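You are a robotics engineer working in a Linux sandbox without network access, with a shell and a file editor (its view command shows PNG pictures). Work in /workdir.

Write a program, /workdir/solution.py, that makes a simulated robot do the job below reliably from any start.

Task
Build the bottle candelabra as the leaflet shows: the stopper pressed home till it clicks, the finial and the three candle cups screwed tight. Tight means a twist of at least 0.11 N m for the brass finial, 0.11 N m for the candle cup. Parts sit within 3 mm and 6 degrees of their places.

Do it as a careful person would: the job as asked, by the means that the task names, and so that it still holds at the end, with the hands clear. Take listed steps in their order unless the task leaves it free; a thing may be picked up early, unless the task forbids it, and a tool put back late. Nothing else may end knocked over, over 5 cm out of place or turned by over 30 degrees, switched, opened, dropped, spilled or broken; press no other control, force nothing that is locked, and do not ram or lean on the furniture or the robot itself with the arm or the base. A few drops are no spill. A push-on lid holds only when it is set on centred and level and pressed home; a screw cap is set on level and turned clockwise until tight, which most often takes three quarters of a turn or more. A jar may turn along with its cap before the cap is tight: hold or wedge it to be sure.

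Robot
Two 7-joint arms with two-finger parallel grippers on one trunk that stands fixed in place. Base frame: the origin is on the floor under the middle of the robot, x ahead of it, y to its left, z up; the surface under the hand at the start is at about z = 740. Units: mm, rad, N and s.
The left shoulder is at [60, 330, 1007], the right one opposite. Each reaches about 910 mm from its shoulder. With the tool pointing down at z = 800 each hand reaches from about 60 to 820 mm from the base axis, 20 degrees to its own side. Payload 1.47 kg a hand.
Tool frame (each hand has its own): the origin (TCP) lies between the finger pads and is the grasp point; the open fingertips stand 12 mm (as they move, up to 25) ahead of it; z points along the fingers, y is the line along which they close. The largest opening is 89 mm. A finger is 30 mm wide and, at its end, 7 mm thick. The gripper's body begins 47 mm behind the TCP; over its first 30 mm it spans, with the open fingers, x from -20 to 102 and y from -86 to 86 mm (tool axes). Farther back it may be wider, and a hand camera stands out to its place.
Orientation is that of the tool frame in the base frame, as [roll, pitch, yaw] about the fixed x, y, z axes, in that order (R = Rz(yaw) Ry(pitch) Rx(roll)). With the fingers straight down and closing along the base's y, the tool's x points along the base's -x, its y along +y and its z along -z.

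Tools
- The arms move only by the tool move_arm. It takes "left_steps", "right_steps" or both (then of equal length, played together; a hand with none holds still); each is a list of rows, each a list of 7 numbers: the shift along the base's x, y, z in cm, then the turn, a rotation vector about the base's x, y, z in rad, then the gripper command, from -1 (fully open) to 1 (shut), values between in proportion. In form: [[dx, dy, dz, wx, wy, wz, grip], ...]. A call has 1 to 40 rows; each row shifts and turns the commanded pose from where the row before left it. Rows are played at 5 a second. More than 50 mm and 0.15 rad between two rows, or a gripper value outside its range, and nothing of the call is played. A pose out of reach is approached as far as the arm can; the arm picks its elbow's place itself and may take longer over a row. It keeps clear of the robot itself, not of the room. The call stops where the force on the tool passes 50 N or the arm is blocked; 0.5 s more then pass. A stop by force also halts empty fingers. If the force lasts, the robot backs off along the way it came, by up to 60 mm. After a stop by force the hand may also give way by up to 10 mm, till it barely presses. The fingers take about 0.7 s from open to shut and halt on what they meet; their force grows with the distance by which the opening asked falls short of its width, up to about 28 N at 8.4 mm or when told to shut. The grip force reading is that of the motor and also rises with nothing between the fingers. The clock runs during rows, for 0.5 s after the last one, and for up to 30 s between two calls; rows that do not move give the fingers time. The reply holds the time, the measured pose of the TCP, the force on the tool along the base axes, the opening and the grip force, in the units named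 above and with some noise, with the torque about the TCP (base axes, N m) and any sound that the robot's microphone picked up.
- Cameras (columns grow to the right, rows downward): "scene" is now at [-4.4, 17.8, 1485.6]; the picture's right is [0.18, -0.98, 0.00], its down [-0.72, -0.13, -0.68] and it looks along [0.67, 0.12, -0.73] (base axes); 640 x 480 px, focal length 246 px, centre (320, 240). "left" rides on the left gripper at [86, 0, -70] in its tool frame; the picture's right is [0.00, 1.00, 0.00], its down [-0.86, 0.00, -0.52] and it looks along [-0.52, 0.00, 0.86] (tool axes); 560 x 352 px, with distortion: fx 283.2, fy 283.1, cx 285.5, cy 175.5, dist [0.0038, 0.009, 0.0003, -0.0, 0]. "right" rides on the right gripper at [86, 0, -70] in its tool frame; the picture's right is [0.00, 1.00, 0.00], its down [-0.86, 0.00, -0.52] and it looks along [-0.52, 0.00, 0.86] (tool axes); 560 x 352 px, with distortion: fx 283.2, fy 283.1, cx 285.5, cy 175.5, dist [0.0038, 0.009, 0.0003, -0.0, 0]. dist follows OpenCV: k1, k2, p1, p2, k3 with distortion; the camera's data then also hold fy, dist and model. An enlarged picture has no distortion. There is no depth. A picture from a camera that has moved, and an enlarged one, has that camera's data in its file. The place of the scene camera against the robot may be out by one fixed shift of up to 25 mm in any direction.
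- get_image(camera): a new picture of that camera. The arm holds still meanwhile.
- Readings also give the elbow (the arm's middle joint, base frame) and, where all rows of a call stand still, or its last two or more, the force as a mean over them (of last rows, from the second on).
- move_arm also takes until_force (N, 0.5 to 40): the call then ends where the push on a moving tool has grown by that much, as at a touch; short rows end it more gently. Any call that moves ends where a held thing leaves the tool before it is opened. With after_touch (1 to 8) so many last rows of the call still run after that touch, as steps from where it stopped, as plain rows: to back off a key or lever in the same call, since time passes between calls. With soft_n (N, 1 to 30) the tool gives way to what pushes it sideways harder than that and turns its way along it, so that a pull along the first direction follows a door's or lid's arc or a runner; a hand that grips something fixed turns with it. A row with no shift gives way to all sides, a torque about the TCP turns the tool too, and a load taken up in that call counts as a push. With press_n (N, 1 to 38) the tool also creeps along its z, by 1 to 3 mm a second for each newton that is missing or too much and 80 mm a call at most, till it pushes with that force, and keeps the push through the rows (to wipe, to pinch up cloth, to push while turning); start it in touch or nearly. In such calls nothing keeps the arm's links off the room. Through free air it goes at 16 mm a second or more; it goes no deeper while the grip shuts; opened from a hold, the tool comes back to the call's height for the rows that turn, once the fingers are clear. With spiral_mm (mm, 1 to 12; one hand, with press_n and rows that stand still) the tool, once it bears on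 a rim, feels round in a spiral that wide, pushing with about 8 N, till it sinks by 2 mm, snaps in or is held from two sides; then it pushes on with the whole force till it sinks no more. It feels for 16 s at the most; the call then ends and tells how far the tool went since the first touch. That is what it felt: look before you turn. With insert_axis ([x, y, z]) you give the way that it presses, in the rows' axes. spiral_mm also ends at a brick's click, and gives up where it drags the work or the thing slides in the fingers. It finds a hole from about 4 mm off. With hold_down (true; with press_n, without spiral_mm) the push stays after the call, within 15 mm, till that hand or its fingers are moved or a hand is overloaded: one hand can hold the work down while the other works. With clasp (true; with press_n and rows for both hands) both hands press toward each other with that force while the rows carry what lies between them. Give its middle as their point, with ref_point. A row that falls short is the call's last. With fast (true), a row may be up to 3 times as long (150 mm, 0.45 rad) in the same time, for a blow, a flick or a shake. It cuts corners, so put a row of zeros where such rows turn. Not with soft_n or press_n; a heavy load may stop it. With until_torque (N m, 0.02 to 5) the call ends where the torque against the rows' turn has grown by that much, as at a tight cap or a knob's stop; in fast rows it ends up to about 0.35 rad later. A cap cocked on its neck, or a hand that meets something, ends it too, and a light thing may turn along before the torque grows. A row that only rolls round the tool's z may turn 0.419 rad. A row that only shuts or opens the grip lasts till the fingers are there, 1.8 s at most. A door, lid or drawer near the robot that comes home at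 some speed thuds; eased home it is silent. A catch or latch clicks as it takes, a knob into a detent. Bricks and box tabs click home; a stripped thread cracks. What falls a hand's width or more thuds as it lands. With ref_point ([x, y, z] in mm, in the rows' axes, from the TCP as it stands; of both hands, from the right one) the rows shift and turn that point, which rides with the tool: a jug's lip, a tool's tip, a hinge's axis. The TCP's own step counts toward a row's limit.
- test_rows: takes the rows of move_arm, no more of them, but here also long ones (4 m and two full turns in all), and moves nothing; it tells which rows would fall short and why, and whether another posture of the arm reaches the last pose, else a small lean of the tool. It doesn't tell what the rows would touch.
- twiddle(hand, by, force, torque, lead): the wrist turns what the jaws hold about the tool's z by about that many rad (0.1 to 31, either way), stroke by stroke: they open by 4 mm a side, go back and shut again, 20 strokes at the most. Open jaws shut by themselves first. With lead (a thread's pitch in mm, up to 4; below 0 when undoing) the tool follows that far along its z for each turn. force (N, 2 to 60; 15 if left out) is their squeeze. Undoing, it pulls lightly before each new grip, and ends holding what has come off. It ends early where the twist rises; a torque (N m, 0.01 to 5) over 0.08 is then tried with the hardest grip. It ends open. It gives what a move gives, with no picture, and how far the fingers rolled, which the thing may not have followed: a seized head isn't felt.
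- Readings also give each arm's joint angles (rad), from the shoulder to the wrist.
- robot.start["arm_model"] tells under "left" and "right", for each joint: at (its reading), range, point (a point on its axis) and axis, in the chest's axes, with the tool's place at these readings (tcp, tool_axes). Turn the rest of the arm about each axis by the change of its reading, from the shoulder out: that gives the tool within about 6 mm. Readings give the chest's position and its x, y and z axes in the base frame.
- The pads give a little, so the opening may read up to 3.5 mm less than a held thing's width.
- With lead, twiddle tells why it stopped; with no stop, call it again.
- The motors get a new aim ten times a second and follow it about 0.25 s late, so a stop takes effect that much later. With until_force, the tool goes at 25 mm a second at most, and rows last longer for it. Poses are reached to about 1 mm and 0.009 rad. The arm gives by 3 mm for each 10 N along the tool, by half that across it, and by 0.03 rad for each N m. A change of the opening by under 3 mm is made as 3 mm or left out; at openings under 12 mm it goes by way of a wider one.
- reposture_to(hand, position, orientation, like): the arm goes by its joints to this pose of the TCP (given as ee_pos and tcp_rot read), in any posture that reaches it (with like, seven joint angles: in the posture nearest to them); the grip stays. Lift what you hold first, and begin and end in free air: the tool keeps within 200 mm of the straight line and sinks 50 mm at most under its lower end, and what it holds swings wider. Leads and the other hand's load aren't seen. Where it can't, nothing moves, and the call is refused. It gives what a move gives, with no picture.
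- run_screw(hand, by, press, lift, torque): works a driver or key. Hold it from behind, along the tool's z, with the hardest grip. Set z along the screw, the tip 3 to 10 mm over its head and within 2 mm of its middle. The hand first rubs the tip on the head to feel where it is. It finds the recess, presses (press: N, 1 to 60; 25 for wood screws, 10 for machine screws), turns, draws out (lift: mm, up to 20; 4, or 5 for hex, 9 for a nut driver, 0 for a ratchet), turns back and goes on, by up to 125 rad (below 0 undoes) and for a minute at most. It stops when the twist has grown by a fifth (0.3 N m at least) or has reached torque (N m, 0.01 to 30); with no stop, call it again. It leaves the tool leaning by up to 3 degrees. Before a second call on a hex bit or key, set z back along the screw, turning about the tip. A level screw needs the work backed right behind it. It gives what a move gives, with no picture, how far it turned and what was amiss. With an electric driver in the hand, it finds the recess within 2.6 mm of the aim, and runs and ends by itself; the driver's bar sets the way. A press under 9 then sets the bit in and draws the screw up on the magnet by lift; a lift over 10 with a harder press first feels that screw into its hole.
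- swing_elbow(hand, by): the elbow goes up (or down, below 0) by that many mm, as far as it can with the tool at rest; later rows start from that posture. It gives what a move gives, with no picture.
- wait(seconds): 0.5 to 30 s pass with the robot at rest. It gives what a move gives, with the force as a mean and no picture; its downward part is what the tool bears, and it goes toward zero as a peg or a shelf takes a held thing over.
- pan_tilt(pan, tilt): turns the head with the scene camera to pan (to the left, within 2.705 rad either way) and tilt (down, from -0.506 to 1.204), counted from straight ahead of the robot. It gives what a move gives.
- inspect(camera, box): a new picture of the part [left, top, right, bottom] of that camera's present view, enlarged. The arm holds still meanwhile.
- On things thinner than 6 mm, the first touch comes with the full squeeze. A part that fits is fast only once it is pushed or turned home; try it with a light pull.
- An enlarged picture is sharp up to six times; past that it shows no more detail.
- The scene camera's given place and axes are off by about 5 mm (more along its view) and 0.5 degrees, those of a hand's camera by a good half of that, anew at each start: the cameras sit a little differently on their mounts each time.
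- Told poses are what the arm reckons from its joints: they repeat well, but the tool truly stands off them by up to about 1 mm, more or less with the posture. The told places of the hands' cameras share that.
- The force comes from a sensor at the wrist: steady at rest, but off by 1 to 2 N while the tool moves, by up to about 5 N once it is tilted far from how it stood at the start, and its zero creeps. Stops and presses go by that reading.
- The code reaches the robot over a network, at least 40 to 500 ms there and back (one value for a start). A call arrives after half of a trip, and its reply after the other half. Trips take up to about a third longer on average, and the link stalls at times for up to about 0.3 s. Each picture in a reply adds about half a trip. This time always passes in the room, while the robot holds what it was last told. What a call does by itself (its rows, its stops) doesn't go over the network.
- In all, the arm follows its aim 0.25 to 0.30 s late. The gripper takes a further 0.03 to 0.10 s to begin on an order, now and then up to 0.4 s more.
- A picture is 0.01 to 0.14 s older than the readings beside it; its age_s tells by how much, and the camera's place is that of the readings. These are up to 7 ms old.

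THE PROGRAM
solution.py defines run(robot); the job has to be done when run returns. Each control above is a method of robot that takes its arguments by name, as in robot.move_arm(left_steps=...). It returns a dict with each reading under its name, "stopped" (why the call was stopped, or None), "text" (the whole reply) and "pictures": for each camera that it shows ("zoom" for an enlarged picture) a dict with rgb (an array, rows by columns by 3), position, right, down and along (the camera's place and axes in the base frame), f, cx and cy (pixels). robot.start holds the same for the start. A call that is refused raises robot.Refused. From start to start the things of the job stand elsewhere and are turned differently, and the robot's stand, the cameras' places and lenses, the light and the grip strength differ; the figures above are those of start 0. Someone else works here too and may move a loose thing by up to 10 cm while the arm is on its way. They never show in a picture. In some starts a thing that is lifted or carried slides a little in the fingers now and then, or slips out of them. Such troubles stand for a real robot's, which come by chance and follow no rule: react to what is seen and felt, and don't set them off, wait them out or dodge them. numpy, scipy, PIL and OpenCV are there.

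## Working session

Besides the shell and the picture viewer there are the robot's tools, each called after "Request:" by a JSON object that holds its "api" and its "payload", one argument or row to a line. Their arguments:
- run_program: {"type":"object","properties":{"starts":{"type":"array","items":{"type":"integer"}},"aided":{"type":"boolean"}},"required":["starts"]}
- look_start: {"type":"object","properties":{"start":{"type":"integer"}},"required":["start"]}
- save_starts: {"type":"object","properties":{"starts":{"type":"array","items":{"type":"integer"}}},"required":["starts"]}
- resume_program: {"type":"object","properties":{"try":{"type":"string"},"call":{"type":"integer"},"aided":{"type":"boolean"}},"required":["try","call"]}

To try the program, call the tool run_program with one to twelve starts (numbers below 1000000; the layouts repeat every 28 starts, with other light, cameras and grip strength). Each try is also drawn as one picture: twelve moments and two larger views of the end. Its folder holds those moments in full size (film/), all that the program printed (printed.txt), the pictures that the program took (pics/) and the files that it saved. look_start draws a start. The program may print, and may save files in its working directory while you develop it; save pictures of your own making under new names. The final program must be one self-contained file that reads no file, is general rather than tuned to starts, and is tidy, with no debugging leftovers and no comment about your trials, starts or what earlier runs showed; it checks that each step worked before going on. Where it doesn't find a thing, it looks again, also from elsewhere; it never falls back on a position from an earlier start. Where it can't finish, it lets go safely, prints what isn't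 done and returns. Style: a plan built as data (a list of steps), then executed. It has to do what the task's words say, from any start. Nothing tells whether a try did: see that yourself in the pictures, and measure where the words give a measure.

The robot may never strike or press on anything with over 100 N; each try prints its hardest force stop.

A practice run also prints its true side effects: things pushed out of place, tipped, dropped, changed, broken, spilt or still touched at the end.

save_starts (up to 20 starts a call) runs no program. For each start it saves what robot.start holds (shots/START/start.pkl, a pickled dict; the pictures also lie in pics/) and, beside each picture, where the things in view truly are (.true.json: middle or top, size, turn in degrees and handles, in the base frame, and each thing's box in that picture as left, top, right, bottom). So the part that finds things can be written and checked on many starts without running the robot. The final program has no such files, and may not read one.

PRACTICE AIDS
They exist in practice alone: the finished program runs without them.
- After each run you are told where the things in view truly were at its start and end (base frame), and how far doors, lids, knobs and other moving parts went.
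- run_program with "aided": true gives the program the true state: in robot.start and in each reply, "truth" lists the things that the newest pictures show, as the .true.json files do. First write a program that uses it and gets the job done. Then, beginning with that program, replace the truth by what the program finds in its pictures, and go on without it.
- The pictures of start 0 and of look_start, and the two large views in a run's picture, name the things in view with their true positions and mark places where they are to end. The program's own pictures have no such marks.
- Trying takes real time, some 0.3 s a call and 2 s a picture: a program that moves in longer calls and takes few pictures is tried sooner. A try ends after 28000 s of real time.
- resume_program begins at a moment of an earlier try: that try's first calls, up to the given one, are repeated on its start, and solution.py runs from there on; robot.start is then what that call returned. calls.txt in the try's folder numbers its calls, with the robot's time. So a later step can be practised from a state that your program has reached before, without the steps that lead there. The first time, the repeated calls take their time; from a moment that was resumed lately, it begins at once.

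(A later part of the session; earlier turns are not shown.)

```bash
cd /workdir && cat src/20_vision.py src/40_kit.py
```

```text
# ---------------------------------------------------------------- seeing

@dataclass(eq=False)
class Body:
    """A shape at a place: p is the middle of its bottom, R its axes."""
    shape: Shape
    p: np.ndarray
    R: np.ndarray = field(default_factory=lambda: np.eye(3))
    match: float = 0.0

    @property
    def axis(self):
        return self.R[:, 2]

    @property
    def lean(self):
        return float(np.degrees(np.arccos(np.clip(self.R[2, 2], -1, 1))))

    @property
    def stands(self):
        return self.lean < 25

    @property
    def lies(self):
        return 25 <= self.lean <= 155

    @property
    def yaw(self):
        return float(np.degrees(np.arctan2(self.R[1, 0], self.R[0, 0])))

    @property
    def middle(self):
        return self.at(self.shape.height / 2)

    def at(self, height):
        return self.p + height * self.axis

    def shifted(self, shift):
        return replace(self, p=self.p + shift)

    def turned(self, R, about):
        return replace(self, p=about + R @ (self.p - about), R=R @ self.R)

    def upright(self, height):
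        """The body stood up over or under its middle, with its bottom at that height."""
        return Body(self.shape, level(self.middle) + height * UP, turn(UP, self.yaw))

    def flipped(self):
        return self.turned(turn(self.R[:, 1], 180), self.middle)

    def out_of(self, p, R):
        """The body, given in the frame (p, R), in the frame that p and R are given in."""
        return replace(self, p=p + R @ self.p, R=R @ self.R)

    def within(self, p, R):
        return self.out_of(-p @ R, R.T)

    def discs(self):
        """Rows of x, y, radius, bottom and top that together cover the body."""
        centres, axes, radii = np.split(self.shape.hoops, [3, 6], axis=1)
        centres = self.p + centres @ self.R.T
        rise = radii[:, 0] * np.sqrt(np.maximum(1 - (axes @ self.R[2]) ** 2, 0))
        return np.c_[centres[:, :2], radii, centres[:, 2] - rise, centres[:, 2] + rise]

    @property
    def lowest(self):
        return float(self.discs()[:, 3].min())

    def resting_on(self, height):
        return self.shifted((height - self.lowest) * UP)

    def hides(self, points, eye):
        return self.shape.hides((points - self.p) @ self.R, (eye - self.p) @ self.R)


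def distance(body, other):
    return float(np.linalg.norm(body.middle - other.middle))


@dataclass(eq=False)
class Block:
    """A box from low to high in the frame (p, R): a stand-in for a finger."""
    p: np.ndarray
    R: np.ndarray
    low: tuple
    high: tuple

    def hides(self, points, eye):
        start = (points - self.p) @ self.R
        ray = (eye - points) @ self.R + 1e-9
        a, b = (self.low - start) / ray, (self.high - start) / ray
        return np.maximum(np.minimum(a, b).max(1), 0) < np.minimum(np.maximum(a, b).min(1), 1)


def finger_reach(opening):
    """How far the fingertips stand ahead of the TCP."""
    return float(np.interp(opening, [0, 14, 30, 40, 48, 55, 70, 89], [24.2, 24.8, 24.4, 23.6, 22.8, 21.7, 18, 11.9]))


def finger_blocks(p, R, opening):
    tip, blocks = finger_reach(opening), []
    for half_width, inner, outer, front, back in ((15.7, -0.7, 8, -0.7, 50), (13, 7, 15, 13, 50), (20, 4, 45, 36, 75)):
        for side in (-1, 1):
            low, high = sorted(side * (opening / 2 + y) for y in (inner, outer))
            blocks.append(Block(p, R, (-half_width, low, tip - back), (half_width, high, tip - front)))
    return blocks


def fingertips(opening):
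    """The straight edges of both fingertips, in the tool frame."""
    edges = []
    for side in (-1, 1):
        for ends in FINGER_EDGES:
            a, b = (np.array([x, side * (opening / 2 + y), finger_reach(opening) + z]) for x, y, z in ends)
            edges.append(lathe((0.01, 0, 0), (0.01, np.linalg.norm(b - a), 0), (0, 0, 0), at=a, axis=b - a))
    return Shape(*edges)


class View:
    """One undistorted picture, taken from eye; the rows of axes are its right, down and along."""

    def __init__(self, picture, eye, axes, screens=()):
        self.rgb = cv2.GaussianBlur(np.asarray(picture["rgb"], np.float32), (0, 0), 0.8)
        self.channels = np.dstack([self.rgb, 200 * np.ptp(self.rgb, axis=2) / (self.rgb.max(2) + 30)])
        self.f, self.centre = float(picture["f"]), np.array([picture["cx"], picture["cy"]]) - 0.5
        self.eye, self.axes, self.screens = eye, axes, list(screens)

    def project(self, points):
        local = (points - self.eye) @ self.axes.T
        return self.centre + self.f * local[..., :2] / np.maximum(local[..., 2:], 1.0)

    def inside(self, pixels, margin=0):
        rows, columns = self.rgb.shape[:2]
        return ((pixels >= margin) & (pixels <= np.array([columns, rows]) - 1 - margin)).all(-1)

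    def ground_point(self, height):
        """Where the ray through the middle of the picture comes down to that height."""
        ray = np.r_[(np.array(self.rgb.shape[1::-1]) / 2 - self.centre) / self.f, 1] @ self.axes
        return self.eye + ray * (height - self.eye[2]) / ray[2]

    def pixel_size(self, point):
        return max(float((point - self.eye) @ self.axes[2]), 1.0) / self.f

    def lines(self, body, others=(), spacing=4.0, whole=False):
        """The body's edge points (in its own frame) and their normals in the picture.

        They are those in sight, or with whole all that the body doesn't hide itself.
        """
        own, tangents, normals = body.shape.outline((self.eye - body.p) @ body.R,
                                                    spacing * self.pixel_size(body.middle))
        points = body.p + own @ body.R.T
        pixels = self.project(points)
        keep = np.flatnonzero(self.inside(pixels, 3) | whole)
        lifted = points + 0.25 * normals @ body.R.T
        for screen in [body] if whole else [body, *others, *self.screens]:
            keep = keep[~screen.hides(lifted[keep], self.eye)]
        along = unit(self.project(points[keep] + 0.1 * tangents[keep] @ body.R.T) - pixels[keep])
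        return own[keep], along[:, ::-1] * [1, -1]

    def edge_offsets(self, pixels, normals, reach):
        """How far along each normal the best edge within reach lies, and how clear it is (0 to 1)."""
        steps = np.arange(-reach - 1, reach + 1.01, 0.5)
        line = pixels[:, None] + steps[:, None] * normals[:, None]
        along = normals[:, None, ::-1] * [1, -1]
        colour = sum(sample(self.channels, line + k * along) for k in (-1.5, 0, 1.5)) / 3
        slope = np.linalg.norm(colour[:, 2:] - colour[:, :-2], axis=2)
        left, middle, right = slope[:, :-2], slope[:, 1:-1], slope[:, 2:]
        clear = ((middle > left) & (middle >= right)) * middle ** 2 / (middle ** 2 + FAINT_EDGE ** 2)
        merit = clear * middle ** 0.3 * np.exp(-0.5 * (steps[2:-2] / (0.7 * reach)) ** 2)
        best = np.arange(len(pixels)), merit.argmax(1)
        bend = np.minimum(left[best] - 2 * middle[best] + right[best], -1e-6)
        shift = np.clip(0.25 * (left[best] - right[best]) / bend, -0.25, 0.25)
        return steps[2:-2][best[1]] + shift, clear[best]


FAINT_EDGE = 4.0


def sample(image, pixels, border=cv2.BORDER_REPLICATE):
    pixels = pixels.astype(np.float32)
    return cv2.remap(image, pixels[..., 0], pixels[..., 1], cv2.INTER_LINEAR, borderMode=border)


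def fit(view, body, slack, others=(), start=1.5):
    """The body, moved till its edges lie on those of the view; its match is the share of them that was found.

    slack tells how far it may be off: sideways, in height, in lean and in yaw.
    The edges are first sought within start, then nearer and nearer.
    """
    side, height, lean, yaw = slack
    stiffness = np.diag(np.array([side, side, height, *np.radians([lean, lean, yaw])]) ** -2.0)
    size = view.pixel_size(body.middle)
    widest = float(np.clip(start / size, 2.5, 30))
    moved = np.zeros(6)
    for reach in np.round(2 * np.geomspace(widest, 1.8, 5 + int(widest / 5))) / 2:
        own, normals = view.lines(body, others)
        if len(own) < 8:
            return replace(body, match=0.0)
        arms = own @ body.R.T
        local = (body.p + arms - view.eye) @ view.axes.T
        offsets, clear = view.edge_offsets(view.project(body.p + arms), normals, reach)
        by_shift = np.c_[normals, -(normals * local[:, :2]).sum(1) / local[:, 2]] * view.f / local[:, 2:] @ view.axes
        matrix = np.c_[by_shift, np.cross(arms - body.shape.height / 2 * body.axis, by_shift)]
        noise = np.hypot(0.4, 0.08 / size) * np.sqrt(max(len(own), 20) / 20)
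        step = np.zeros(6)
        for width in (0.6 * reach, 0.4 * reach, 0.3 * reach):
            weighted = matrix.T * clear / (1 + ((offsets - matrix @ step) / width) ** 2) ** 2 / noise ** 2
            step = np.linalg.solve(weighted @ matrix + stiffness, weighted @ offsets - stiffness @ moved)
        moved += step
        hits = (np.abs(offsets - matrix @ step) < 1.0) & (clear > 0.4)
        body = body.turned(Rotation.from_rotvec(step[3:]).as_matrix(), body.middle).shifted(step[:3])
    return replace(body, match=float(hits.sum() / max(len(hits), 25)))


def best_fit(view, body, slack, others=(), start=1.5):
    """Like fit, but also more narrowly and from places round about: rims have double edges that a fit may mix up."""
    best = fit(view, body, slack, others, start)
    shifts = start * 0.7 * np.r_[heading(np.arange(0, 360, 60)), [UP, -UP]] * [1, 1, min(slack[1], 1)]
    for guess, reach in [(body, start / 3)] + [(body.shifted(shift), start) for shift in shifts]:
        if best.match > 0.92:
            break
        other = fit(view, guess, slack, others, reach)
        if other.match > best.match + 0.03:
            best = other
    return best




# ---------------------------------------------------------------- the kit

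@dataclass(eq=False)
class Kind:
    """How a part looks and how it is handled."""
    name: str
    colour: tuple           # least and most hue, saturation and value
    side: str               # the hand that fits it
    width: float            # between the pads
    grip: float             # height of the fingertips over its bottom
    leans: tuple = ()       # the leans in which it may lie after a fall
    waist: float = 0.0      # like grip, for when it lies
    swing: float = -37.0    # the hand's azimuth, counted from the shoulder's bearing
    tilt: float = 0.0
    on_arm: float = 0.0     # how far out on one of its three arms it is gripped
    raised: float = 0.0     # how high its holder keeps it over the board
    sunk: float = 0.0       # how much of it the holder hides
    rights_from: float = 5  # the most lean from which it falls upright
    most_tilt: float = 68   # at which a hand can set it down


@dataclass(eq=False)
class Place:
    """Where a part belongs, in the frame of the part that takes it."""
    shape: Shape
    on: str
    seat: float             # the height of its bottom in the end
    play: float = 0.0       # how much higher it rests before it is pressed or screwed home
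    thread: bool = False
    aside: tuple = (0.0, 0.0)


IRON = (-180, 0, 0), (180, 0.6, 0.42)
BRASS = (26, 0.62, 0.15), (62, 1, 1)
RED = (-15, 0.5, 0.1), (14, 1, 1)
TIN = (-180, 0, 0.3), (180, 0.7, 1)
GAUDY = (-180, 0.3, 0), (180, 1, 1)
KINDS = {
    FOOT: Kind("foot", IRON, "left", 150, 0),
    BOTTLE: Kind("bottle", GAUDY, "left", 26.9, 132, (90,), waist=66, rights_from=12, most_tilt=84),
    STOPPER: Kind("stopper", BRASS, "left", 29.6, 24.5, (71, 90, 119), waist=18, raised=2.4, sunk=21),
    BRACKET: Kind("bracket", IRON, "left", 6.7, -1.5, on_arm=34, raised=8.4),
    FINIAL: Kind("finial", BRASS, "left", 21.5, 4.0, (90, 116), waist=-1),
    PAN: Kind("pan", TIN, "right", 47.2, 2.7, (180,), waist=-10, swing=0, tilt=42, rights_from=82),
    CUP: Kind("cup", BRASS, "right", 25.5, 14.4, (88, 74, 180), waist=8, swing=35, tilt=42),
    CANDLE: Kind("candle", RED, "right", 18.7, 35, (90,), waist=25, swing=0, tilt=42, sunk=15),
}
HOLDERS = {shape: Shape(lathe((0, 0, 0), (radius, 0, 0), (radius, height, 0), (0, height, 0)))
           for shape, radius, height in ((STOPPER, 30, 23), (BRACKET, 13, 8), (CANDLE, 33, 15))}
ARMS = 1, 2, 3
PLACES = {
    "bottle": Place(BOTTLE, "foot", 10.4),
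    "stopper": Place(STOPPER, "bottle", 128, play=1.5),
    "bracket": Place(BRACKET, "stopper", 33.8),
    "finial": Place(FINIAL, "stopper", 49.8, play=6, thread=True),
    **{f"stud {n}": Place(STUD, "bracket", 0, aside=ARM * heading(120 * (n - 1))[:2]) for n in ARMS},
    **{f"pan {n}": Place(PAN, f"stud {n}", 28) for n in ARMS},
    **{f"cup {n}": Place(CUP, f"stud {n}", 30.2, play=6.5, thread=True) for n in ARMS},
    **{f"candle {n}": Place(CANDLE, f"cup {n}", 13.6) for n in ARMS},
}
TABLE_TOP, BOARD_TOP = 740.0, 748.6
FLANGE_TOP = 33.8
PITCH = 1.0
```

```bash
cd /workdir && cat src/50_bench.py
```

```text
# ---------------------------------------------------------------- the bench: what is where, and moving about in it

RESTS = {"left": Pose(np.array([680.0, 470.0, 960.0]), 13, 25), "right": Pose(np.array([680.0, -400.0, 960.0]), -6, 25)}
LOOKOUTS = [
    {"left": Pose(np.array([485.0, 230.0, 1030.0]), 0, 42), "right": Pose(np.array([485.0, -130.0, 1030.0]), 0, 42)},
    {"left": Pose(np.array([620.0, 360.0, 1030.0]), -25, 50), "right": Pose(np.array([620.0, -240.0, 1030.0]), 25, 50)},
    {"left": Pose(np.array([380.0, 260.0, 1000.0]), 0, 42), "right": Pose(np.array([380.0, -160.0, 1000.0]), 0, 42)},
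]
LOOKOUT_BOXES = [0, 0, 340, 214], [220, 0, 560, 214]
SEEN, CONFIRMED, SURE = 0.56, 0.7, 0.8
NEAR_LOOKS = 4
LOOSE_SLACK, FALLEN_SLACK, HELD_SLACK = (5, 1, 1, 5), (5, 6, 8, 10), (2, 2, 3, 3)
FITTED_SLACK, SEATED_SLACK = (3, 0.7, 1.5, 3), (3, 2, 0.4, 3)
CLEARANCE, TRAVEL_CLEARANCE, LEAST_TRAVEL_HEIGHT = 10.0, 18.0, BOARD_TOP + 45
BELLY, WAY_TO_BELLY = 55.0, (35, 125)
SWINGS = 0, 30, -30


def bends(heights):
    """Where a string, drawn taut over this row of heights, begins, bends and ends."""
    places = [0]
    while len(ahead := heights[places[-1] + 1:]):
        slopes = (ahead - heights[places[-1]]) / np.arange(1, len(ahead) + 1)
        places.append(places[-1] + 1 + np.flatnonzero(slopes > slopes.max() - 0.05)[-1])
    return places


def resting_poses(shape, fallen):
    """The ways in which the shape may stand ready on the board, or lie on it after a fall."""
    kind, poses = KINDS[shape], []
    for lean in (0, *kind.leans) if fallen else (0,):
        yaws = range(0, 120, 6) if shape is BRACKET else range(0, 360, 15) if lean % 180 else [0]
        for yaw in yaws:
            body = Body(shape, np.zeros(3), turn(UP, yaw) @ turn([0, 1, 0], lean))
            poses.append(body.resting_on(BOARD_TOP + (0 if fallen else kind.raised)))
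    return poses


def grounded(part):
    """The part set on the table or on the board, unless it clearly rests on something higher."""
    if part.lowest > BOARD_TOP + 4:
        return part
    return part.resting_on(min(TABLE_TOP, BOARD_TOP, key=lambda top: abs(top - part.lowest)))


def propped(part, eye):
    """Poses in which the part, propped on something, would look much the same from eye."""
    sight = (eye - part.p) / (eye - part.p)[2]
    tipped = (part.turned(turn(axis, 15), part.p) for axis in heading(np.arange(0, 360, 45)))
    return [body.shifted((BOARD_TOP - body.lowest) * sight) for body in tipped]


def covers(body, point):
    discs = body.discs()
    return (np.linalg.norm(discs[:, :2] - point[:2], axis=1) - discs[:, 2]).min() < 7


def holder(part):
    """What may hide the lower end of a part that stands ready."""
    sunk = KINDS[part.shape].sunk
    return [Block(part.p, np.eye(3), (-20, -20, -5), (20, 20, sunk))] if sunk and part.stands else []


class Obstacles:
    """What a hand has to keep clear of."""

    def __init__(self, hand, bodies):
        self.hand = hand
        self.discs = np.concatenate([np.zeros((0, 5)), *(body.discs() for body in bodies)])
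        self.aloft = np.repeat([body.lowest > BOARD_TOP + 9 for body in bodies],
                               [len(body.shape.hoops) for body in bodies])

    def rise(self, pose, opening, clearance, may_duck=False):
        """How far the hand has to rise from that pose to be so far clear; at most 0 if it is.

        What is off the board always gets the full clearance. With may_duck, what the hand is well under doesn't count.
        """
        own = self.hand.discs(pose, opening)
        margins = np.where(self.aloft, max(clearance, CLEARANCE), clearance)
        mine, theirs = np.nonzero(cdist(own[:, :2], self.discs[:, :2]) < own[:, 2:3] + (self.discs[:, 2] + margins))
        rises = self.discs[theirs, 4] + margins[theirs] - own[mine, 3]
        if may_duck:
            rises = rises[self.discs[theirs, 3] - own[mine, 4] < CLEARANCE]
        return rises.max(initial=-np.inf)


class Bench:
    """The two hands and what they know: the loose parts, and the candelabra as far as it is built."""

    def __init__(self, robot):
        readings = dict(robot.start)
        self.hands = {side: Hand(robot, readings, side) for side in SHOULDERS}
        self.loose, self.homes, self.begun, self.built = [], [], set(), []
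        self.anchors, self.steadier, self.stale, self.setbacks = {}, None, True, 0

    @property
    def swing(self):
        """After a setback the hand comes from a little to the side."""
        return SWINGS[self.setbacks % len(SWINGS)]

    def other(self, hand):
        return next(other for other in self.hands.values() if other is not hand)

    def body(self, name):
        """Where that part of the candelabra is, or is to be."""
        if name in self.anchors:
            return self.anchors[name]
        place = PLACES[name]
        base = self.body(place.on)
        return Body(place.shape, np.array([*place.aside, place.seat])).out_of(base.p, base.R)

    def anchor(self, name, seen):
        """Reckons the parts on top of this one from where it was seen."""
        height = self.body(name).p[2] if name in PLACES else BOARD_TOP
        yaw = wrap(seen.yaw, 120) if seen.shape is BRACKET else 0
        self.anchors[name] = Body(seen.shape, level(seen.middle) + height * UP, turn(UP, yaw))

    def bodies(self, but=None):
        """All that is known to be on the bench, except what stands where but does."""
        known = [self.body(name) for name in self.built] + self.loose
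        return [body for body in known if not (but and body.shape is but.shape and distance(body, but) < 15)]

    def obstacles(self, hand, but=None):
        """Like bodies, with the parts' holders. An empty hand also shuns each place that a part may have got to."""
        holders = [Body(HOLDERS[home.shape], level(home.p) + BOARD_TOP * UP) for home in self.homes
                   if home.shape in HOLDERS and not (but and but.stands and distance(home, but) < 12)]
        unsure = [self.body(name) for name in self.begun if name not in self.built and not hand.held]
        unsure = [body for body in unsure if self.stale or self.wanted(body.shape)]
        return Obstacles(hand, self.bodies(but) + holders + unsure)

    def wanted(self, shape):
        """How many parts of that shape are neither built in nor found."""
        unbuilt = sum(place.shape is shape for name, place in PLACES.items() if name not in self.built)
        return unbuilt - sum(body.shape is shape for body in self.loose)

    # -- seeing

    def locate(self, hand, guess, slack, reach=4.0, variants=()):
        """The body as the hand's camera sees it within about reach of the guess or a variant; None if it isn't."""
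        others = [body for body in self.bodies(but=guess) if distance(body, guess) < 170]
        if guess.shape is STUD:
            others = [body for body in others if body.shape is not BRACKET]
        if hand.held and hand.held.shape is not guess.shape:
            others.append(hand.load)
        if slack is LOOSE_SLACK:
            others += holder(guess)
        view = hand.look_at(guess, reach + 2)
        guesses = sorted((guess, *variants), key=lambda body: -fit(view, body, slack, others, reach).match)
        body = max((best_fit(view, body, slack, others, reach) for body in guesses[:2]), key=lambda body: body.match)
        return body if body.match >= SEEN else None

    def look_over(self, hand, guess, slack, reach, variants, swing):
        """Like locate, from a place over the guess."""
        self.park(self.other(hand))
        azimuth = hand.bearing(guess.p) + swing
        height = guess.discs()[:, 4].max() + 50 + guess.shape.radius
        pose = Pose(level(guess.middle) + height * UP - 62 * heading(azimuth), azimuth, 42)
        pose = pose.no_lower_than(pose.p[2] + self.obstacles(hand).rise(pose, WIDE_OPEN, TRAVEL_CLEARANCE))
        if not hand.reaches(pose):
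            return None
        self.approach(hand, pose, WIDE_OPEN)
        return self.locate(hand, guess, slack, reach, variants)

    def sightings(self, views, shape, fallen=False):
        """What looks like that shape in the views."""
        found, poses = [], resting_poses(shape, fallen)
        slack = FALLEN_SLACK if fallen else LOOSE_SLACK
        for view in views:
            centre = view.ground_point(BOARD_TOP)
            for guess in search(view, poses, KINDS[shape].colour, centre, 330, self.wanted(shape) + 2):
                found.append(best_fit(view, guess, slack, holder(guess), start=max(3.0, shape.radius / 15)))
        return [body for body in found if body.match >= SEEN]

    def look_round(self, lookouts):
        for hand in self.hands.values():
            self.park(hand)
        views = []
        for side, hand in self.hands.items():
            hand.open(WIDE_OPEN)
            hand.reposture(lookouts[side])
            views += [hand.view(box) for box in LOOKOUT_BOXES]
            hand.reposture(RESTS[side])
        return views

    def survey(self):
        """Finds the foot and the loose parts; while any is missing, from further lookouts too."""
        self.loose = []
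        for lookouts in LOOKOUTS:
            views = self.look_round(lookouts)
            if "bottle" not in self.built:
                feet = apart(self.sightings(views, FOOT), 0)
                if not feet:
                    continue
                self.anchor("foot", feet[0])
                self.built = ["foot"]
            for view in views:
                view.screens += [self.body(name) for name in self.built]
            for fallen in (False, True):
                missing = filter(self.wanted, KINDS)
                self.admit([body for shape in missing for body in self.sightings(views, shape, fallen)])
            if not any(map(self.wanted, KINDS)):
                break
        if not self.built:
            raise Mishap("the foot is not to be seen")
        self.homes, self.stale = self.homes or list(self.loose), False

    def admit(self, sightings):
        """Counts the best sightings as loose parts. One that is unclear or has strayed is first seen from near."""
        refuted = []
        for body in sorted(sightings, key=lambda body: (not self.trusts(body), -body.match)):
            taken = self.loose + [other for other in refuted if other.shape is body.shape]
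            if not self.wanted(body.shape) or any(covers(other, body.middle) for other in taken):
                continue
            if self.trusts(body):
                self.loose.append(body)
            elif len(refuted) < NEAR_LOOKS:
                hand = min(self.hands.values(), key=lambda hand: abs(hand.bearing(body.p)))
                seen = self.look_over(hand, body, FALLEN_SLACK, 8, [body.flipped()], self.swing)
                if seen and seen.match < SURE:
                    seen = self.locate(hand, seen, FALLEN_SLACK, 1.5, propped(seen, hand.eye))
                if seen and seen.match >= CONFIRMED - 0.02 * self.setbacks:
                    self.loose.append(grounded(seen))
                else:
                    refuted.append(body)

    def trusts(self, body):
        at_home = not self.homes or any(home.shape is body.shape and distance(home, body) < 12 for home in self.homes)
        return at_home and body.stands and body.match >= SURE

    # -- moving

    def corners(self, hand, stops, opening, but):
        """The corners of the lowest way over these stops that is clear of all that is known."""
        path, turns = stops[:1], []
        for stop in stops[1:]:
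            path += line(path[-1], stop, 12)
            turns.append(len(path) - 1)
        obstacles = self.obstacles(hand, but)
        needs = [pose.p[2] + max(obstacles.rise(pose, opening, TRAVEL_CLEARANCE),
                                 LEAST_TRAVEL_HEIGHT - hand.discs(pose, opening)[:, 3].min()) for pose in path]
        heights = np.maximum(maximum_filter1d(needs, 3), [pose.p[2] for pose in path])
        peaks = bends(heights)
        return [path[k].no_lower_than(np.interp(k, peaks, heights[peaks])) for k in sorted({*peaks, *turns})]

    def travel(self, hand, goal, opening=None, but=None):
        """Goes up, over all in the way and down to goal; by a detour if the direct way would strain the arm.

        The opening is taken once the hand is up.
        """
        self.back_out(hand)
        ways = []
        for stops in hand.routes(goal):
            corners = self.corners(hand, stops, opening or hand.width, but)
            rise = line(hand.aim, corners[0], 25)
            rest = [pose for a, b in zip(corners, corners[1:]) for pose in line(a, b) + [b]]
            rest += line(corners[-1], goal, 25)
            ways.append((hand.strain(rise + rest), rise, rest))
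            if ways[-1][0] <= 1:
                break
        _, rise, rest = min(ways, key=lambda way: way[0])
        jaws = [] if opening in (None, hand.opening) else [opening]
        hand.play(rise + rise[-1:] + jaws + rest + rest[-1:])

    def approach(self, hand, goal, opening=None, but=None):
        """Like travel, but ends with the elbow on top. If that doesn't come up, the arm sets out anew from its rest."""
        self.travel(hand, goal, opening, but)
        hand.raise_elbow()
        if hand.roll > MOST_ROLL:
            self.park(hand)
            self.travel(hand, goal, opening, but)
            hand.raise_elbow()

    def steady(self, hand):
        """Holds the bottle, coming in between two of the bracket's arms."""
        if self.steadier is hand:
            return
        azimuth = self.body("bracket").yaw
        self.travel(hand, Pose(self.body("bottle").at(BELLY), azimuth, 75).backed(*WAY_TO_BELLY), WIDE_OPEN)
        bottle = self.locate(hand, self.body("bottle"), FITTED_SLACK)
        if not bottle:
            raise Mishap("the bottle is not to be seen in the foot")
        self.steadier, hand.way_out = hand, WAY_TO_BELLY
        hold = Pose(bottle.at(BELLY) - 3 * heading(azimuth), azimuth, 75)
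        hand.move(hold, 20)
        hand.settle(hold)
        hand.play([SHUT])
        if abs(hand.width - 2 * BOTTLE.radius) > 5:
            raise Mishap("the hand does not hold the bottle")

    def back_out(self, hand):
        """Leaves a tight spot the way the hand came in. If it steadies the bottle, it lets go first."""
        if self.steadier is hand:
            hand.open(WIDE_OPEN)
            self.steadier = None
        way_out, hand.way_out = hand.way_out, None
        if way_out:
            hand.move(hand.aim.backed(*way_out), 20)

    def park(self, hand):
        """Takes the hand out of the other one's way."""
        if np.linalg.norm(hand.aim.p - RESTS[hand.side].p) > 10:
            self.travel(hand, RESTS[hand.side])
            hand.raise_elbow()
            hand.reposture(RESTS[hand.side])
```

```bash
cd /workdir && cat src/55_handling.py
```

```text
# ---------------------------------------------------------------- picking up and putting down

STANDOFF, STANDBACKS = 50.0, (0, 40, 80, 140)
PICK_ROOMS = 24.0, 12.0
TILTS = 0, 42, 55, 68, -17, -33
SKEWS = 0, 25, 90, 50
BRUSHING = -4.0                 # a clearance at which the fingers may nudge what is next to a part
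CLOSE, NEAR = 35.0, 90.0        # gaps within which a neighbour may be in the hand's way


def gap(body, other):
    return distance(body, other) - body.shape.radius - other.shape.radius


def in_holder(part):
    return part.stands and part.shape in HOLDERS


def facing(part):
    """The azimuth that a grip on the part has to follow."""
    if part.lies:
        return float(np.degrees(np.arctan2(part.axis[1], part.axis[0])))
    return part.yaw if part.shape is BRACKET else 0.0


def girth(part, azimuth):
    """How wide the part is between jaws that face azimuth."""
    if not part.lies:
        return KINDS[part.shape].width
    along, across, _ = np.abs(heading(azimuth - facing(part)))
    thickness = 2 * part.shape.radius
    return min(thickness * along + part.shape.height * across, (thickness + FINGER_WIDTH * across) / max(along, 0.01))


def grasp(part, azimuth, tilt):
    """The pose at which the shut fingers hold the part. Tilted fingers reach down to it with one corner."""
    kind, pose = KINDS[part.shape], Pose(part.p, azimuth, tilt)
    if part.lies:
        tip = part.middle - 14 * UP
    else:
        tip = part.at(kind.grip if part.stands else part.shape.height - kind.grip)
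        tip = tip + kind.on_arm * np.cos(np.radians(3 * (azimuth - part.yaw))) * heading(azimuth)
    pose = replace(pose, p=tip).no_lower_than(min(part.lowest, BOARD_TOP) + 1.2)
    corners = np.array([[x, 0, finger_reach(kind.width)] for x in (-FINGER_WIDTH / 2, FINGER_WIDTH / 2)]) @ pose.R.T
    pose = pose.shifted(-corners.mean(0) - np.sign(tilt) * (corners[0] - corners[1]) / 2)
    if part.lies and abs(wrap(azimuth - facing(part), 180)) < 10:
        along = level(part.axis)
        pose = pose.shifted(-along * ((pose.p + corners - part.at(kind.waist)) @ part.axis).min() / (along @ along))
    return pose


def rests(held):
    """The leans at which a part so held can be put down, the least first, each with the hand's tilt for that."""
    kind, upright = KINDS[held.shape], upright_tilt(held)
    if abs(held.axis[1]) > 0.7:
        return [(90, 42.0), (90, 0.0)]
    found = []
    for lean in sorted({0, *kind.leans, *np.negative(kind.leans)}, key=abs):
        wanted = wrap(upright + lean)
        tilt = float(np.clip(wanted, min(TILTS), kind.most_tilt))
        if abs(tilt - wanted) <= (5 if lean else kind.rights_from):
            found.append((abs(lean), tilt))
    return found or [(180, float(np.clip(upright, min(TILTS), kind.most_tilt)))]


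def let_go(part):
    """How a part comes to rest that is let go on the board: it may tip upright over its lower rim."""
    if not part.stands and part.lean > KINDS[part.shape].rights_from:
        return part
    return part.upright(BOARD_TOP).shifted(-unit(level(part.axis)) * part.shape.radius * (1 - part.axis[2]))


@dataclass(eq=False)
class Grip:
    """A way to pick a part up: the fingers open wider than it by room, and come down to it from so far back."""
    hand: Hand
    part: Body
    pose: Pose
    room: float
    back: float = 0.0

    @property
    def opening(self):
        return girth(self.part, self.pose.azimuth) + self.room

    @property
    def standoff(self):
        return self.pose.backed(STANDOFF, self.back)

    @property
    def lean(self):
        """The least lean at which it can put the part down."""
        return rests(self.part.within(self.pose.p, self.pose.R))[0][0]

    def is_like(self, hand, pose):
        return (hand is self.hand and pose.tilt == self.pose.tilt and abs(wrap(pose.azimuth - self.pose.azimuth)) < 25
                and np.linalg.norm(pose.p - self.pose.p) < 12)

    def fits(self, obstacles, clearance):
        """Whether there is room for the open hand at the part."""
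        return (self.opening <= WIDE_OPEN and self.hand.reaches(self.pose)
                and obstacles.rise(self.pose, self.opening, clearance, may_duck=True) <= 0)

    def has_way_in(self, obstacles, clearance):
        """Whether the hand can come down to the stand-off, and go on from there to the part."""
        way = line(self.standoff, self.pose, 12)
        return (self.hand.reaches(self.standoff) and obstacles.rise(self.standoff, self.opening, CLEARANCE) <= 0
                and all(obstacles.rise(pose, self.opening, clearance, may_duck=True) <= 0 for pose in way))


class Handling(Bench):
    """Gets loose parts into a hand, wherever and however they have come to rest."""

    def __init__(self, robot):
        super().__init__(robot)
        self.failed_grips, self.last_grip = [], None

    def free_grip(self, hand, part, tilt, azimuths=None, least_clearance=2):
        """The handiest grip at that tilt that is in reach, clear of other things and not yet tried in vain; or None."""
        liked = hand.bearing(part.p) + min(KINDS[part.shape].swing, 0)
        if azimuths is None and part.shape is BRACKET:
            azimuths = part.yaw + np.arange(-300, 301, 120)
        elif azimuths is None:
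            azimuths = liked + np.arange(-120, 121, 10)
        poses = [grasp(part, azimuth, tilt) for azimuth in sorted(azimuths, key=lambda a: abs(a - liked))]
        poses = [pose for pose in poses if not any(grip.is_like(hand, pose) for grip in self.failed_grips)]
        obstacles = self.obstacles(hand, None if part.shape is BOTTLE and part.lies else part)
        for room, clearance in (PICK_ROOMS[0], 8), (PICK_ROOMS[0], 3), (PICK_ROOMS[1], least_clearance):
            grips = [grip for pose in poses if (grip := Grip(hand, part, pose, room)).fits(obstacles, clearance)]
            for back, grip in product(STANDBACKS[:1] if in_holder(part) else STANDBACKS, grips):
                grip.back = back
                if grip.has_way_in(obstacles, clearance):
                    return grip
        return None

    def usual_grip(self, part):
        """The grip with which the part can be fitted, or None."""
        kind = KINDS[part.shape]
        return self.free_grip(self.hands[kind.side], part, kind.tilt) if part.stands else None

    def other_grips(self, part, least_clearance=2, skew=0):
        """Grips of either hand on the part; first those that can turn it farthest upright.

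        On a part that lies, the jaws face along it, or askew by so much.
        """
        hands = sorted(self.hands.values(), key=lambda hand: abs(hand.bearing(part.p)))
        if part.lies:
            sides = [facing(part) + k + np.add.outer([-360, 0, 360], [*{-skew, skew}]).ravel() for k in (0, 180)]
        else:
            sides = [part.yaw + np.arange(-360, 361, 60) if part.shape is BRACKET else None]
        grips = [self.free_grip(hand, part, tilt, azimuths, least_clearance)
                 for tilt, hand, azimuths in product(TILTS, hands, sides)]
        return sorted(filter(None, grips), key=lambda grip: grip.lean)

    def resorts(self, part):
        """Lists of grips that help to get at the part, the cleanest first: on itself, on its neighbours, brushing."""
        neighbours = [body for body in self.loose if body is not part and gap(body, part) < NEAR]
        neighbours.sort(key=lambda body: gap(body, part))
        closest = [body for body in neighbours if gap(body, part) < CLOSE and not in_holder(body)]
        for clearance, movable in (2, closest), (BRUSHING, neighbours):
            yield from (self.other_grips(part, clearance, skew) for skew in (SKEWS if part.lies else SKEWS[:1]))
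            yield from map(self.other_grips, movable)

    def leads_on(self, part):
        """Whether a part that rests like this can be picked up to be fitted, or to be turned farther upright."""
        if part.stands:
            return self.usual_grip(part) is not None
        return any(grip.lean < part.lean - 20 for grip in self.other_grips(part))

    def pick_up(self, grip):
        hand, part, name = grip.hand, grip.part, KINDS[grip.part.shape].name
        self.failed_grips.append(grip)
        self.park(self.other(hand))
        self.approach(hand, grip.standoff, grip.opening)
        seen = self.locate(hand, part, LOOSE_SLACK, reach=8)
        if not seen:
            raise Mishap(f"the {name} is not where it was seen")
        pose = grasp(seen, grip.pose.azimuth + wrap(facing(seen) - facing(part)), grip.pose.tilt)
        hand.settle(pose.backed(STANDOFF, grip.back))
        hand.way_out = STANDOFF, grip.back
        if hand.descend(pose, 5, 6) > 3 + max(BOARD_TOP - seen.lowest, 0):    # a finger may rest on the board's edge
            raise Mishap(f"something is in the way to the {name}")
        between = self.locate(hand, seen, LOOSE_SLACK, reach=2.5)
        if not between or distance(between, seen) > 4:
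            raise Mishap(f"the {name} is no longer between the fingers")
        hand.play([SHUT])
        if not girth(part, facing(part)) - 4 <= hand.width <= girth(seen, pose.azimuth) + 4:
            raise Mishap(f"the fingers missed the {name}")
        if part.lies:
            period = 180 if hand.width < 2 * part.shape.radius + 3 else 90
            between = between.turned(turn(UP, wrap(pose.azimuth - facing(between), period)), between.middle)
        hand.held = between.within(*hand.frame)
        self.loose.remove(part)
        self.failed_grips, self.last_grip = [], replace(grip, pose=pose)

    def free_rests(self, hand, lean, tilt):
        """Poses, the handiest first, at which the held part rests on a free spot among the parts' homes.

        One that lies there should have its top toward the robot.
        """
        homes = np.array([level(home.p) for home in self.homes])
        middle = homes[[KINDS[home.shape].side == KINDS[hand.held.shape].side for home in self.homes]].mean(0)
        options = []
        for spot in np.unique([15 * np.round((a + b) / 30) for a, b in product(homes, repeat=2)], axis=0):
            for swing in range(-180, 181, 20):
                pose = Pose(spot, hand.bearing(spot) + swing, tilt)
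                load = hand.held.out_of(pose.p, pose.R)
                awkward = 500 * load.axis @ heading(hand.bearing(spot)) if lean else abs(swing)
                options.append((awkward + np.linalg.norm(spot - middle), pose.shifted(level(spot - load.middle))))
        obstacles = self.obstacles(hand)
        for _, pose in sorted(options, key=lambda option: option[0]):
            lowest = min(hand.held.out_of(pose.p, pose.R).lowest, hand.discs(pose, hand.width)[:, 3].min() - 1)
            pose = pose.shifted((BOARD_TOP - lowest) * UP)
            if hand.reaches(pose) and hand.reaches(pose.shifted(STANDOFF * UP)):
                if obstacles.rise(pose, hand.width + PICK_ROOMS[1], 15) <= 0:
                    yield pose

    def best_rest(self, hand, away_from):
        """Where to put the held part down so that it can be picked up well; with no room, back where it was."""
        for rest in rests(hand.held):
            options = ((pose, let_go(hand.held.out_of(pose.p, pose.R))) for pose in self.free_rests(hand, *rest))
            options = (option for option in options if all(gap(option[1], body) > NEAR for body in away_from))
            if options := list(islice(options, 40)):
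                return next((pose for pose, part in options if self.leads_on(part)), options[0][0])
        self.failed_grips.append(self.last_grip)
        return self.last_grip.pose

    def put_down(self, hand, away_from=()):
        self.park(self.other(hand))
        pose = self.best_rest(hand, away_from)
        self.approach(hand, pose.shifted(25 * UP))
        hand.descend(pose.shifted(-1 * UP), 2, 3.5)
        self.loose.append(let_go(hand.load))
        hand.open(min(hand.width + PICK_ROOMS[1], WIDE_OPEN))

    def fetch(self, part):
        """Brings a part that is fallen or hard to get at to a free spot, as far upright as it can be turned.

        If it can't be gripped, a neighbour is moved out of the way instead.
        """
        grips = next(filter(None, self.resorts(part)), None)
        if not grips:
            self.failed_grips.clear()
            raise Mishap(f"the {KINDS[part.shape].name} cannot be got at")
        grip = grips[0]
        self.pick_up(grip)
        self.back_out(grip.hand)
        load = self.locate(grip.hand, grip.hand.load, HELD_SLACK)
        if load:
            grip.hand.held = load.within(*grip.hand.frame)
        self.put_down(grip.hand, away_from=[] if grip.part is part else [part])

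    def choose(self, shape):
        """The part of that shape that is easiest to get."""
        if self.stale:
            self.survey()
        parts = [body for body in self.loose if body.shape is shape]
        if not parts:
            raise Mishap(f"no {KINDS[shape].name} is to be seen")
        return min(parts, key=lambda body: (not self.usual_grip(body), distance(body, self.body("foot"))))

    def take(self, shape):
        """Gets a part of that shape into the hand that fits it; gives that hand."""
        for _ in range(5):
            part = self.choose(shape)
            grip = self.usual_grip(part)
            if grip:
                self.pick_up(grip)
                return grip.hand
            self.fetch(part)
        raise Mishap(f"the {KINDS[shape].name} does not stand up")

    def clear(self, hand):
        """Leaves the hand empty and at rest."""
        if hand.held:
            self.put_down(hand)
        elif hand.opening == SHUT and hand is not self.steadier:
            hand.open(min(hand.width + PICK_ROOMS[0], WIDE_OPEN))
        self.park(hand)

    def clear_hands(self):
        for hand in sorted(self.hands.values(), key=lambda hand: hand is self.steadier):
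            self.clear(hand)

    def give_up(self):
        """Clears each hand as far as that can be done."""
        for hand in 3 * list(self.hands.values()):
            try:
                self.clear(hand)
            except Mishap as mishap:
                print(f"Going clear: {mishap}.")
```

```bash
cd /workdir && cat src/60_job.py src/70_plan.py
```

```text
# ---------------------------------------------------------------- the job

ASIDE, HOVER = 32.0, 12.0
STROKE_ROOM = 12.0
NUDGES = (0, 0), (0, 0), (1.2, 0), (-1.2, 0), (0, 1.2), (0, -1.2), (2.4, 0), (-2.4, 0)
MOST_PRESS = 38.0
TWIST_SNUG, TWIST_TIGHT, TWIST_GUARD = 0.08, 0.15, 0.2
LAST_STROKE = 24.0


class Job(Handling):
    """The steps of the plan. Each checks its own result and raises Mishap if that is wrong."""

    def get_ready(self):
        for side, hand in self.hands.items():
            hand.calibrate()
            hand.reposture(RESTS[side])

    def line_up(self, hand, name, attempt):
        """Sees the held part and its base from beside the base, then sets the one just over the other.

        Gives the pose at which the part would rest on its base; None if either wasn't seen.
        """
        place = PLACES[name]
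        base = self.body(place.on)

        def holding_at(point):
            azimuth = hand.bearing(base.p) + KINDS[place.shape].swing
            if place.shape is BRACKET:
                azimuth -= wrap(hand.load.yaw + azimuth - hand.aim.azimuth, 120)
            return hand.pose_with_load_at(point, azimuth)

        away = heading(holding_at(base.p).azimuth + 180 + SWINGS[attempt % len(SWINGS)])
        self.approach(hand, holding_at(base.at(base.shape.height + HOVER) + ASIDE * away))
        if place.thread:
            self.steady(self.other(hand))
        load = self.locate(hand, hand.load, HELD_SLACK, reach=4 + attempt)
        base = load and self.locate(hand, base, FITTED_SLACK, reach=5 + attempt)
        if not base:
            return None
        hand.held = load.within(*hand.frame)
        if place.on in self.anchors:
            self.anchor(place.on, base)
        mouth = base.at(base.shape.height) + turn(UP, hand.aim.azimuth) @ [*NUDGES[attempt], 0]
        hand.move(holding_at(mouth + HOVER * UP), 20)
        hand.settle(holding_at(mouth + 3.5 * UP))
        return holding_at(mouth - (base.shape.height - place.seat - place.play) * UP)

    def thread_catches(self, hand, free_push):
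        """Bears lightly on the stud, gives the first stroke, and tries the hold with a light pull."""
        for _ in range(6):
            if hand.push - free_push > 1.2:
                break
            hand.lift(-1)
        about = hand.load.p
        hand.play(helix(hand.aim, self.sweep(hand, hand.aim, about)[0], about, PITCH))
        for _ in range(4):
            hand.lift(3, 1.5)
            if free_push - hand.push > 1.8:
                hand.ease()
                return True
        return False

    def note_fitted(self, name, seen):
        """Counts the part as built if it was seen on its place; tells whether it was."""
        if not seen:
            return False
        off, play = seen.middle - self.body(name).middle, PLACES[name].play
        if seen.lean > 6 or np.linalg.norm(level(off)) > 6 or abs(off[2] - play / 2) > 5 + play / 2:
            return False
        if name not in self.built:
            self.built.append(name)
        if seen.shape is BRACKET:
            self.anchor(name, seen)
        return True

    def sits(self, name, side):
        """Looks with that side's hand whether the part is on its place; if it doesn't seem so, once more from aside."""
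        part = self.body(name)
        variants = [part.shifted(PLACES[name].play * UP)]
        if part.shape is BRACKET:
            variants = [part.turned(turn(UP, yaw), part.p) for yaw in range(5, 120, 5)]
        return any(self.note_fitted(name, self.look_over(self.hands[side], part, SEATED_SLACK, 5, variants, swing))
                   for swing in np.roll(SWINGS, -self.setbacks)[:2])

    def recover(self):
        """Clears the hands after a setback. The loose parts and the bracket's turn then have to be seen anew."""
        self.stale = True
        self.clear_hands()
        if "bracket" in self.built:
            self.sits("bracket", "right")

    def set_on(self, name):
        """Sets a part on its base; one with a thread is turned till that has caught."""
        place = PLACES[name]
        kind = KINDS[place.shape]
        if name in self.begun and self.sits(name, kind.side):
            return
        self.built = [other for other in self.built if other != name]
        hand = self.take(place.shape)
        self.begun.add(name)
        for attempt in range(len(NUDGES)):
            pose = self.line_up(hand, name, attempt)
            free_push = hand.push
            down = pose and hand.descend(pose, 1.5, 3.5) < 4.5
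            if down and (not place.thread or self.thread_catches(hand, free_push)):
                break
        else:
            raise Mishap(f"the {kind.name} does not go onto its place")
        part = hand.load
        hand.open(kind.width + (STROKE_ROOM if place.thread else PICK_ROOMS[0]))
        if not self.note_fitted(name, self.locate(hand, part.upright(part.p[2]), SEATED_SLACK, variants=[part])):
            raise Mishap(f"the {kind.name} does not sit on its place")

    def press_home(self, name):
        """Presses on the stopper's flange, with a fingertip on each side of its stud, till it clicks."""
        if self.setbacks:
            self.set_on(name)
        hand, straddle = self.hands[KINDS[STOPPER].side], 13.0
        stopper = self.body(name).shifted(PLACES[name].play * UP)
        azimuth = hand.bearing(stopper.p) + KINDS[STOPPER].swing + self.swing
        self.approach(hand, Pose(stopper.at(FLANGE_TOP + 8 + finger_reach(straddle)), azimuth, 0), 50, but=stopper)
        stopper = self.locate(hand, stopper, FITTED_SLACK)
        if not stopper:
            raise Mishap("the stopper is not to be seen in the bottle")
        touch = Pose(stopper.at(FLANGE_TOP + finger_reach(straddle)), azimuth, 0)
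        hand.play([straddle])
        hand.settle(touch.shifted(5 * UP))
        free_push, clicked = hand.push, False
        for _ in range(16):
            hand.lift(-3, 1.5)
            clicked = "snap" in hand.heard or "click" in hand.heard
            if clicked or hand.push - free_push > MOST_PRESS:
                break
        hand.move(touch.shifted(8 * UP), 6)
        if not clicked:
            raise Mishap("the stopper did not click")

    def sweep(self, hand, pose, about):
        """The least and the most azimuth between which a hand so posed can swing round about."""
        middle = hand.bearing(about)
        span = 55 if pose.tilt > 10 else 180
        reached = [a for a in middle + np.arange(-span, span + 1, 5) if hand.reaches(pose.swung_to(a, about))]
        if len(reached) < 4:
            raise Mishap("the thread is out of reach")
        return reached[0], reached[-1]

    def stroke(self, hand, grip, azimuth, about, kind, **guard):
        """Takes hold at grip, turns on to azimuth and lets go.

        Gives the twist that the part bore in the end, and whether the guard ended the stroke.
        """
        hand.play([*helix(grip.swung_to(hand.aim.azimuth, about), grip.azimuth, about), SHUT])
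        if abs(hand.width - kind.width) > 4:
            raise Mishap(f"the fingers missed the {kind.name}")
        stopped = hand.play(helix(hand.aim, azimuth, about, PITCH), **guard)
        borne = hand.twist(about)
        hand.open(kind.width + STROKE_ROOM)
        return borne - hand.twist(about), stopped

    def screw_tight(self, name):
        """Turns the part stroke by stroke while the other hand holds the bottle; a short stroke proves it tight."""
        if self.setbacks:
            self.set_on(name)
        place = PLACES[name]
        kind = KINDS[place.shape]
        hand, opening = self.hands[kind.side], kind.width + STROKE_ROOM
        part = self.body(name).shifted(place.play * UP)
        if np.linalg.norm(hand.aim.p - part.p) > 60:
            self.approach(hand, grasp(part, hand.bearing(part.p) + kind.swing, kind.tilt), opening + 10)
        self.steady(self.other(hand))
        part = self.locate(hand, part, HELD_SLACK, variants=[self.body(name)])
        if not part:
            raise Mishap(f"the {kind.name} is not to be seen on its stud")
        grip, about = grasp(part, hand.aim.azimuth, kind.tilt), part.at(kind.grip)
        hand.settle(grip)
        hand.open(opening)
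        last, first = self.sweep(hand, grip, about)
        middle = hand.bearing(about) + min(kind.swing, 0)
        turned, snug = 0.0, False
        while turned < 360 * (place.play / PITCH + 2):
            start, end = (middle + LAST_STROKE, middle) if snug else (first, last)
            guard = {} if snug else {"until_torque": TWIST_GUARD}
            sunk = grip.swung_to(start, about).shifted(-PITCH * turned / 360 * UP)
            twist, stopped = self.stroke(hand, sunk, end, about, kind, **guard)
            if snug and twist >= TWIST_TIGHT:
                return
            turned += start - hand.aim.azimuth
            snug = stopped or twist >= TWIST_SNUG
        raise Mishap(f"the {kind.name} does not get tight")

    def square_bracket(self, side):
        """Turns the bottle till one arm of the bracket points away from the robot; that side's hand watches."""
        holder = self.other(self.hands[side])
        for _ in range(4):
            if not self.sits("bracket", side):
                raise Mishap("the bracket is not to be seen on the bottle")
            bracket = self.body("bracket")
            if abs(bracket.yaw) < 1.5:
                return
            self.steady(holder)
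            holder.play(helix(holder.aim, holder.aim.azimuth - bracket.yaw, self.body("bottle").p))
            self.anchor("bracket", bracket.turned(turn(UP, -bracket.yaw), bracket.p))
        raise Mishap("the bracket does not turn with the bottle")

    def check(self):
        """A last look at each candle; one that is missing is set in again. Then both hands go clear."""
        for n in ARMS:
            self.set_on(f"candle {n}")
        self.clear_hands()


# ---------------------------------------------------------------- the plan

PLAN = [
    ("calibrate the hand cameras and raise the elbows", Job.get_ready),
    ("find the foot and the parts", Job.survey),
    ("set the bottle into the foot", Job.set_on, "bottle"),
    ("set the stopper into the bottle", Job.set_on, "stopper"),
    ("press the stopper home", Job.press_home, "stopper"),
    ("set the bracket on the stopper", Job.set_on, "bracket"),
    ("start the finial on its thread", Job.set_on, "finial"),
    ("screw the finial tight", Job.screw_tight, "finial"),
    ("square the bracket for the pans", Job.square_bracket, "left"),
    *[(f"set pan {n} on its stud", Job.set_on, f"pan {n}") for n in ARMS],
    *[step for n in ARMS for step in ((f"start cup {n} on its thread", Job.set_on, f"cup {n}"),
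                                      (f"screw cup {n} tight", Job.screw_tight, f"cup {n}"))],
    ("square the bracket for the candles", Job.square_bracket, "right"),
    *[(f"stand candle {n} in its cup", Job.set_on, f"candle {n}") for n in ARMS],
    ("check the candelabra and go clear", Job.check),
]
TRIES = 8


def carry_out(job, words, action, *arguments):
    """Tries one step of the plan till it is done; tells whether it is."""
    for job.setbacks in range(TRIES):
        try:
            if job.setbacks:
                job.recover()
            action(job, *arguments)
            return True
        except Mishap as mishap:
            print(f"Trying to {words}: {mishap}.")
    return False


def run(robot):
    job = Job(robot)
    for number, step in enumerate(PLAN):
        if not carry_out(job, *step):
            job.give_up()
            print("Not done:", "; ".join(words for words, *_ in PLAN[number:]) + ".")
            return
    print("The candelabra is built.")
```

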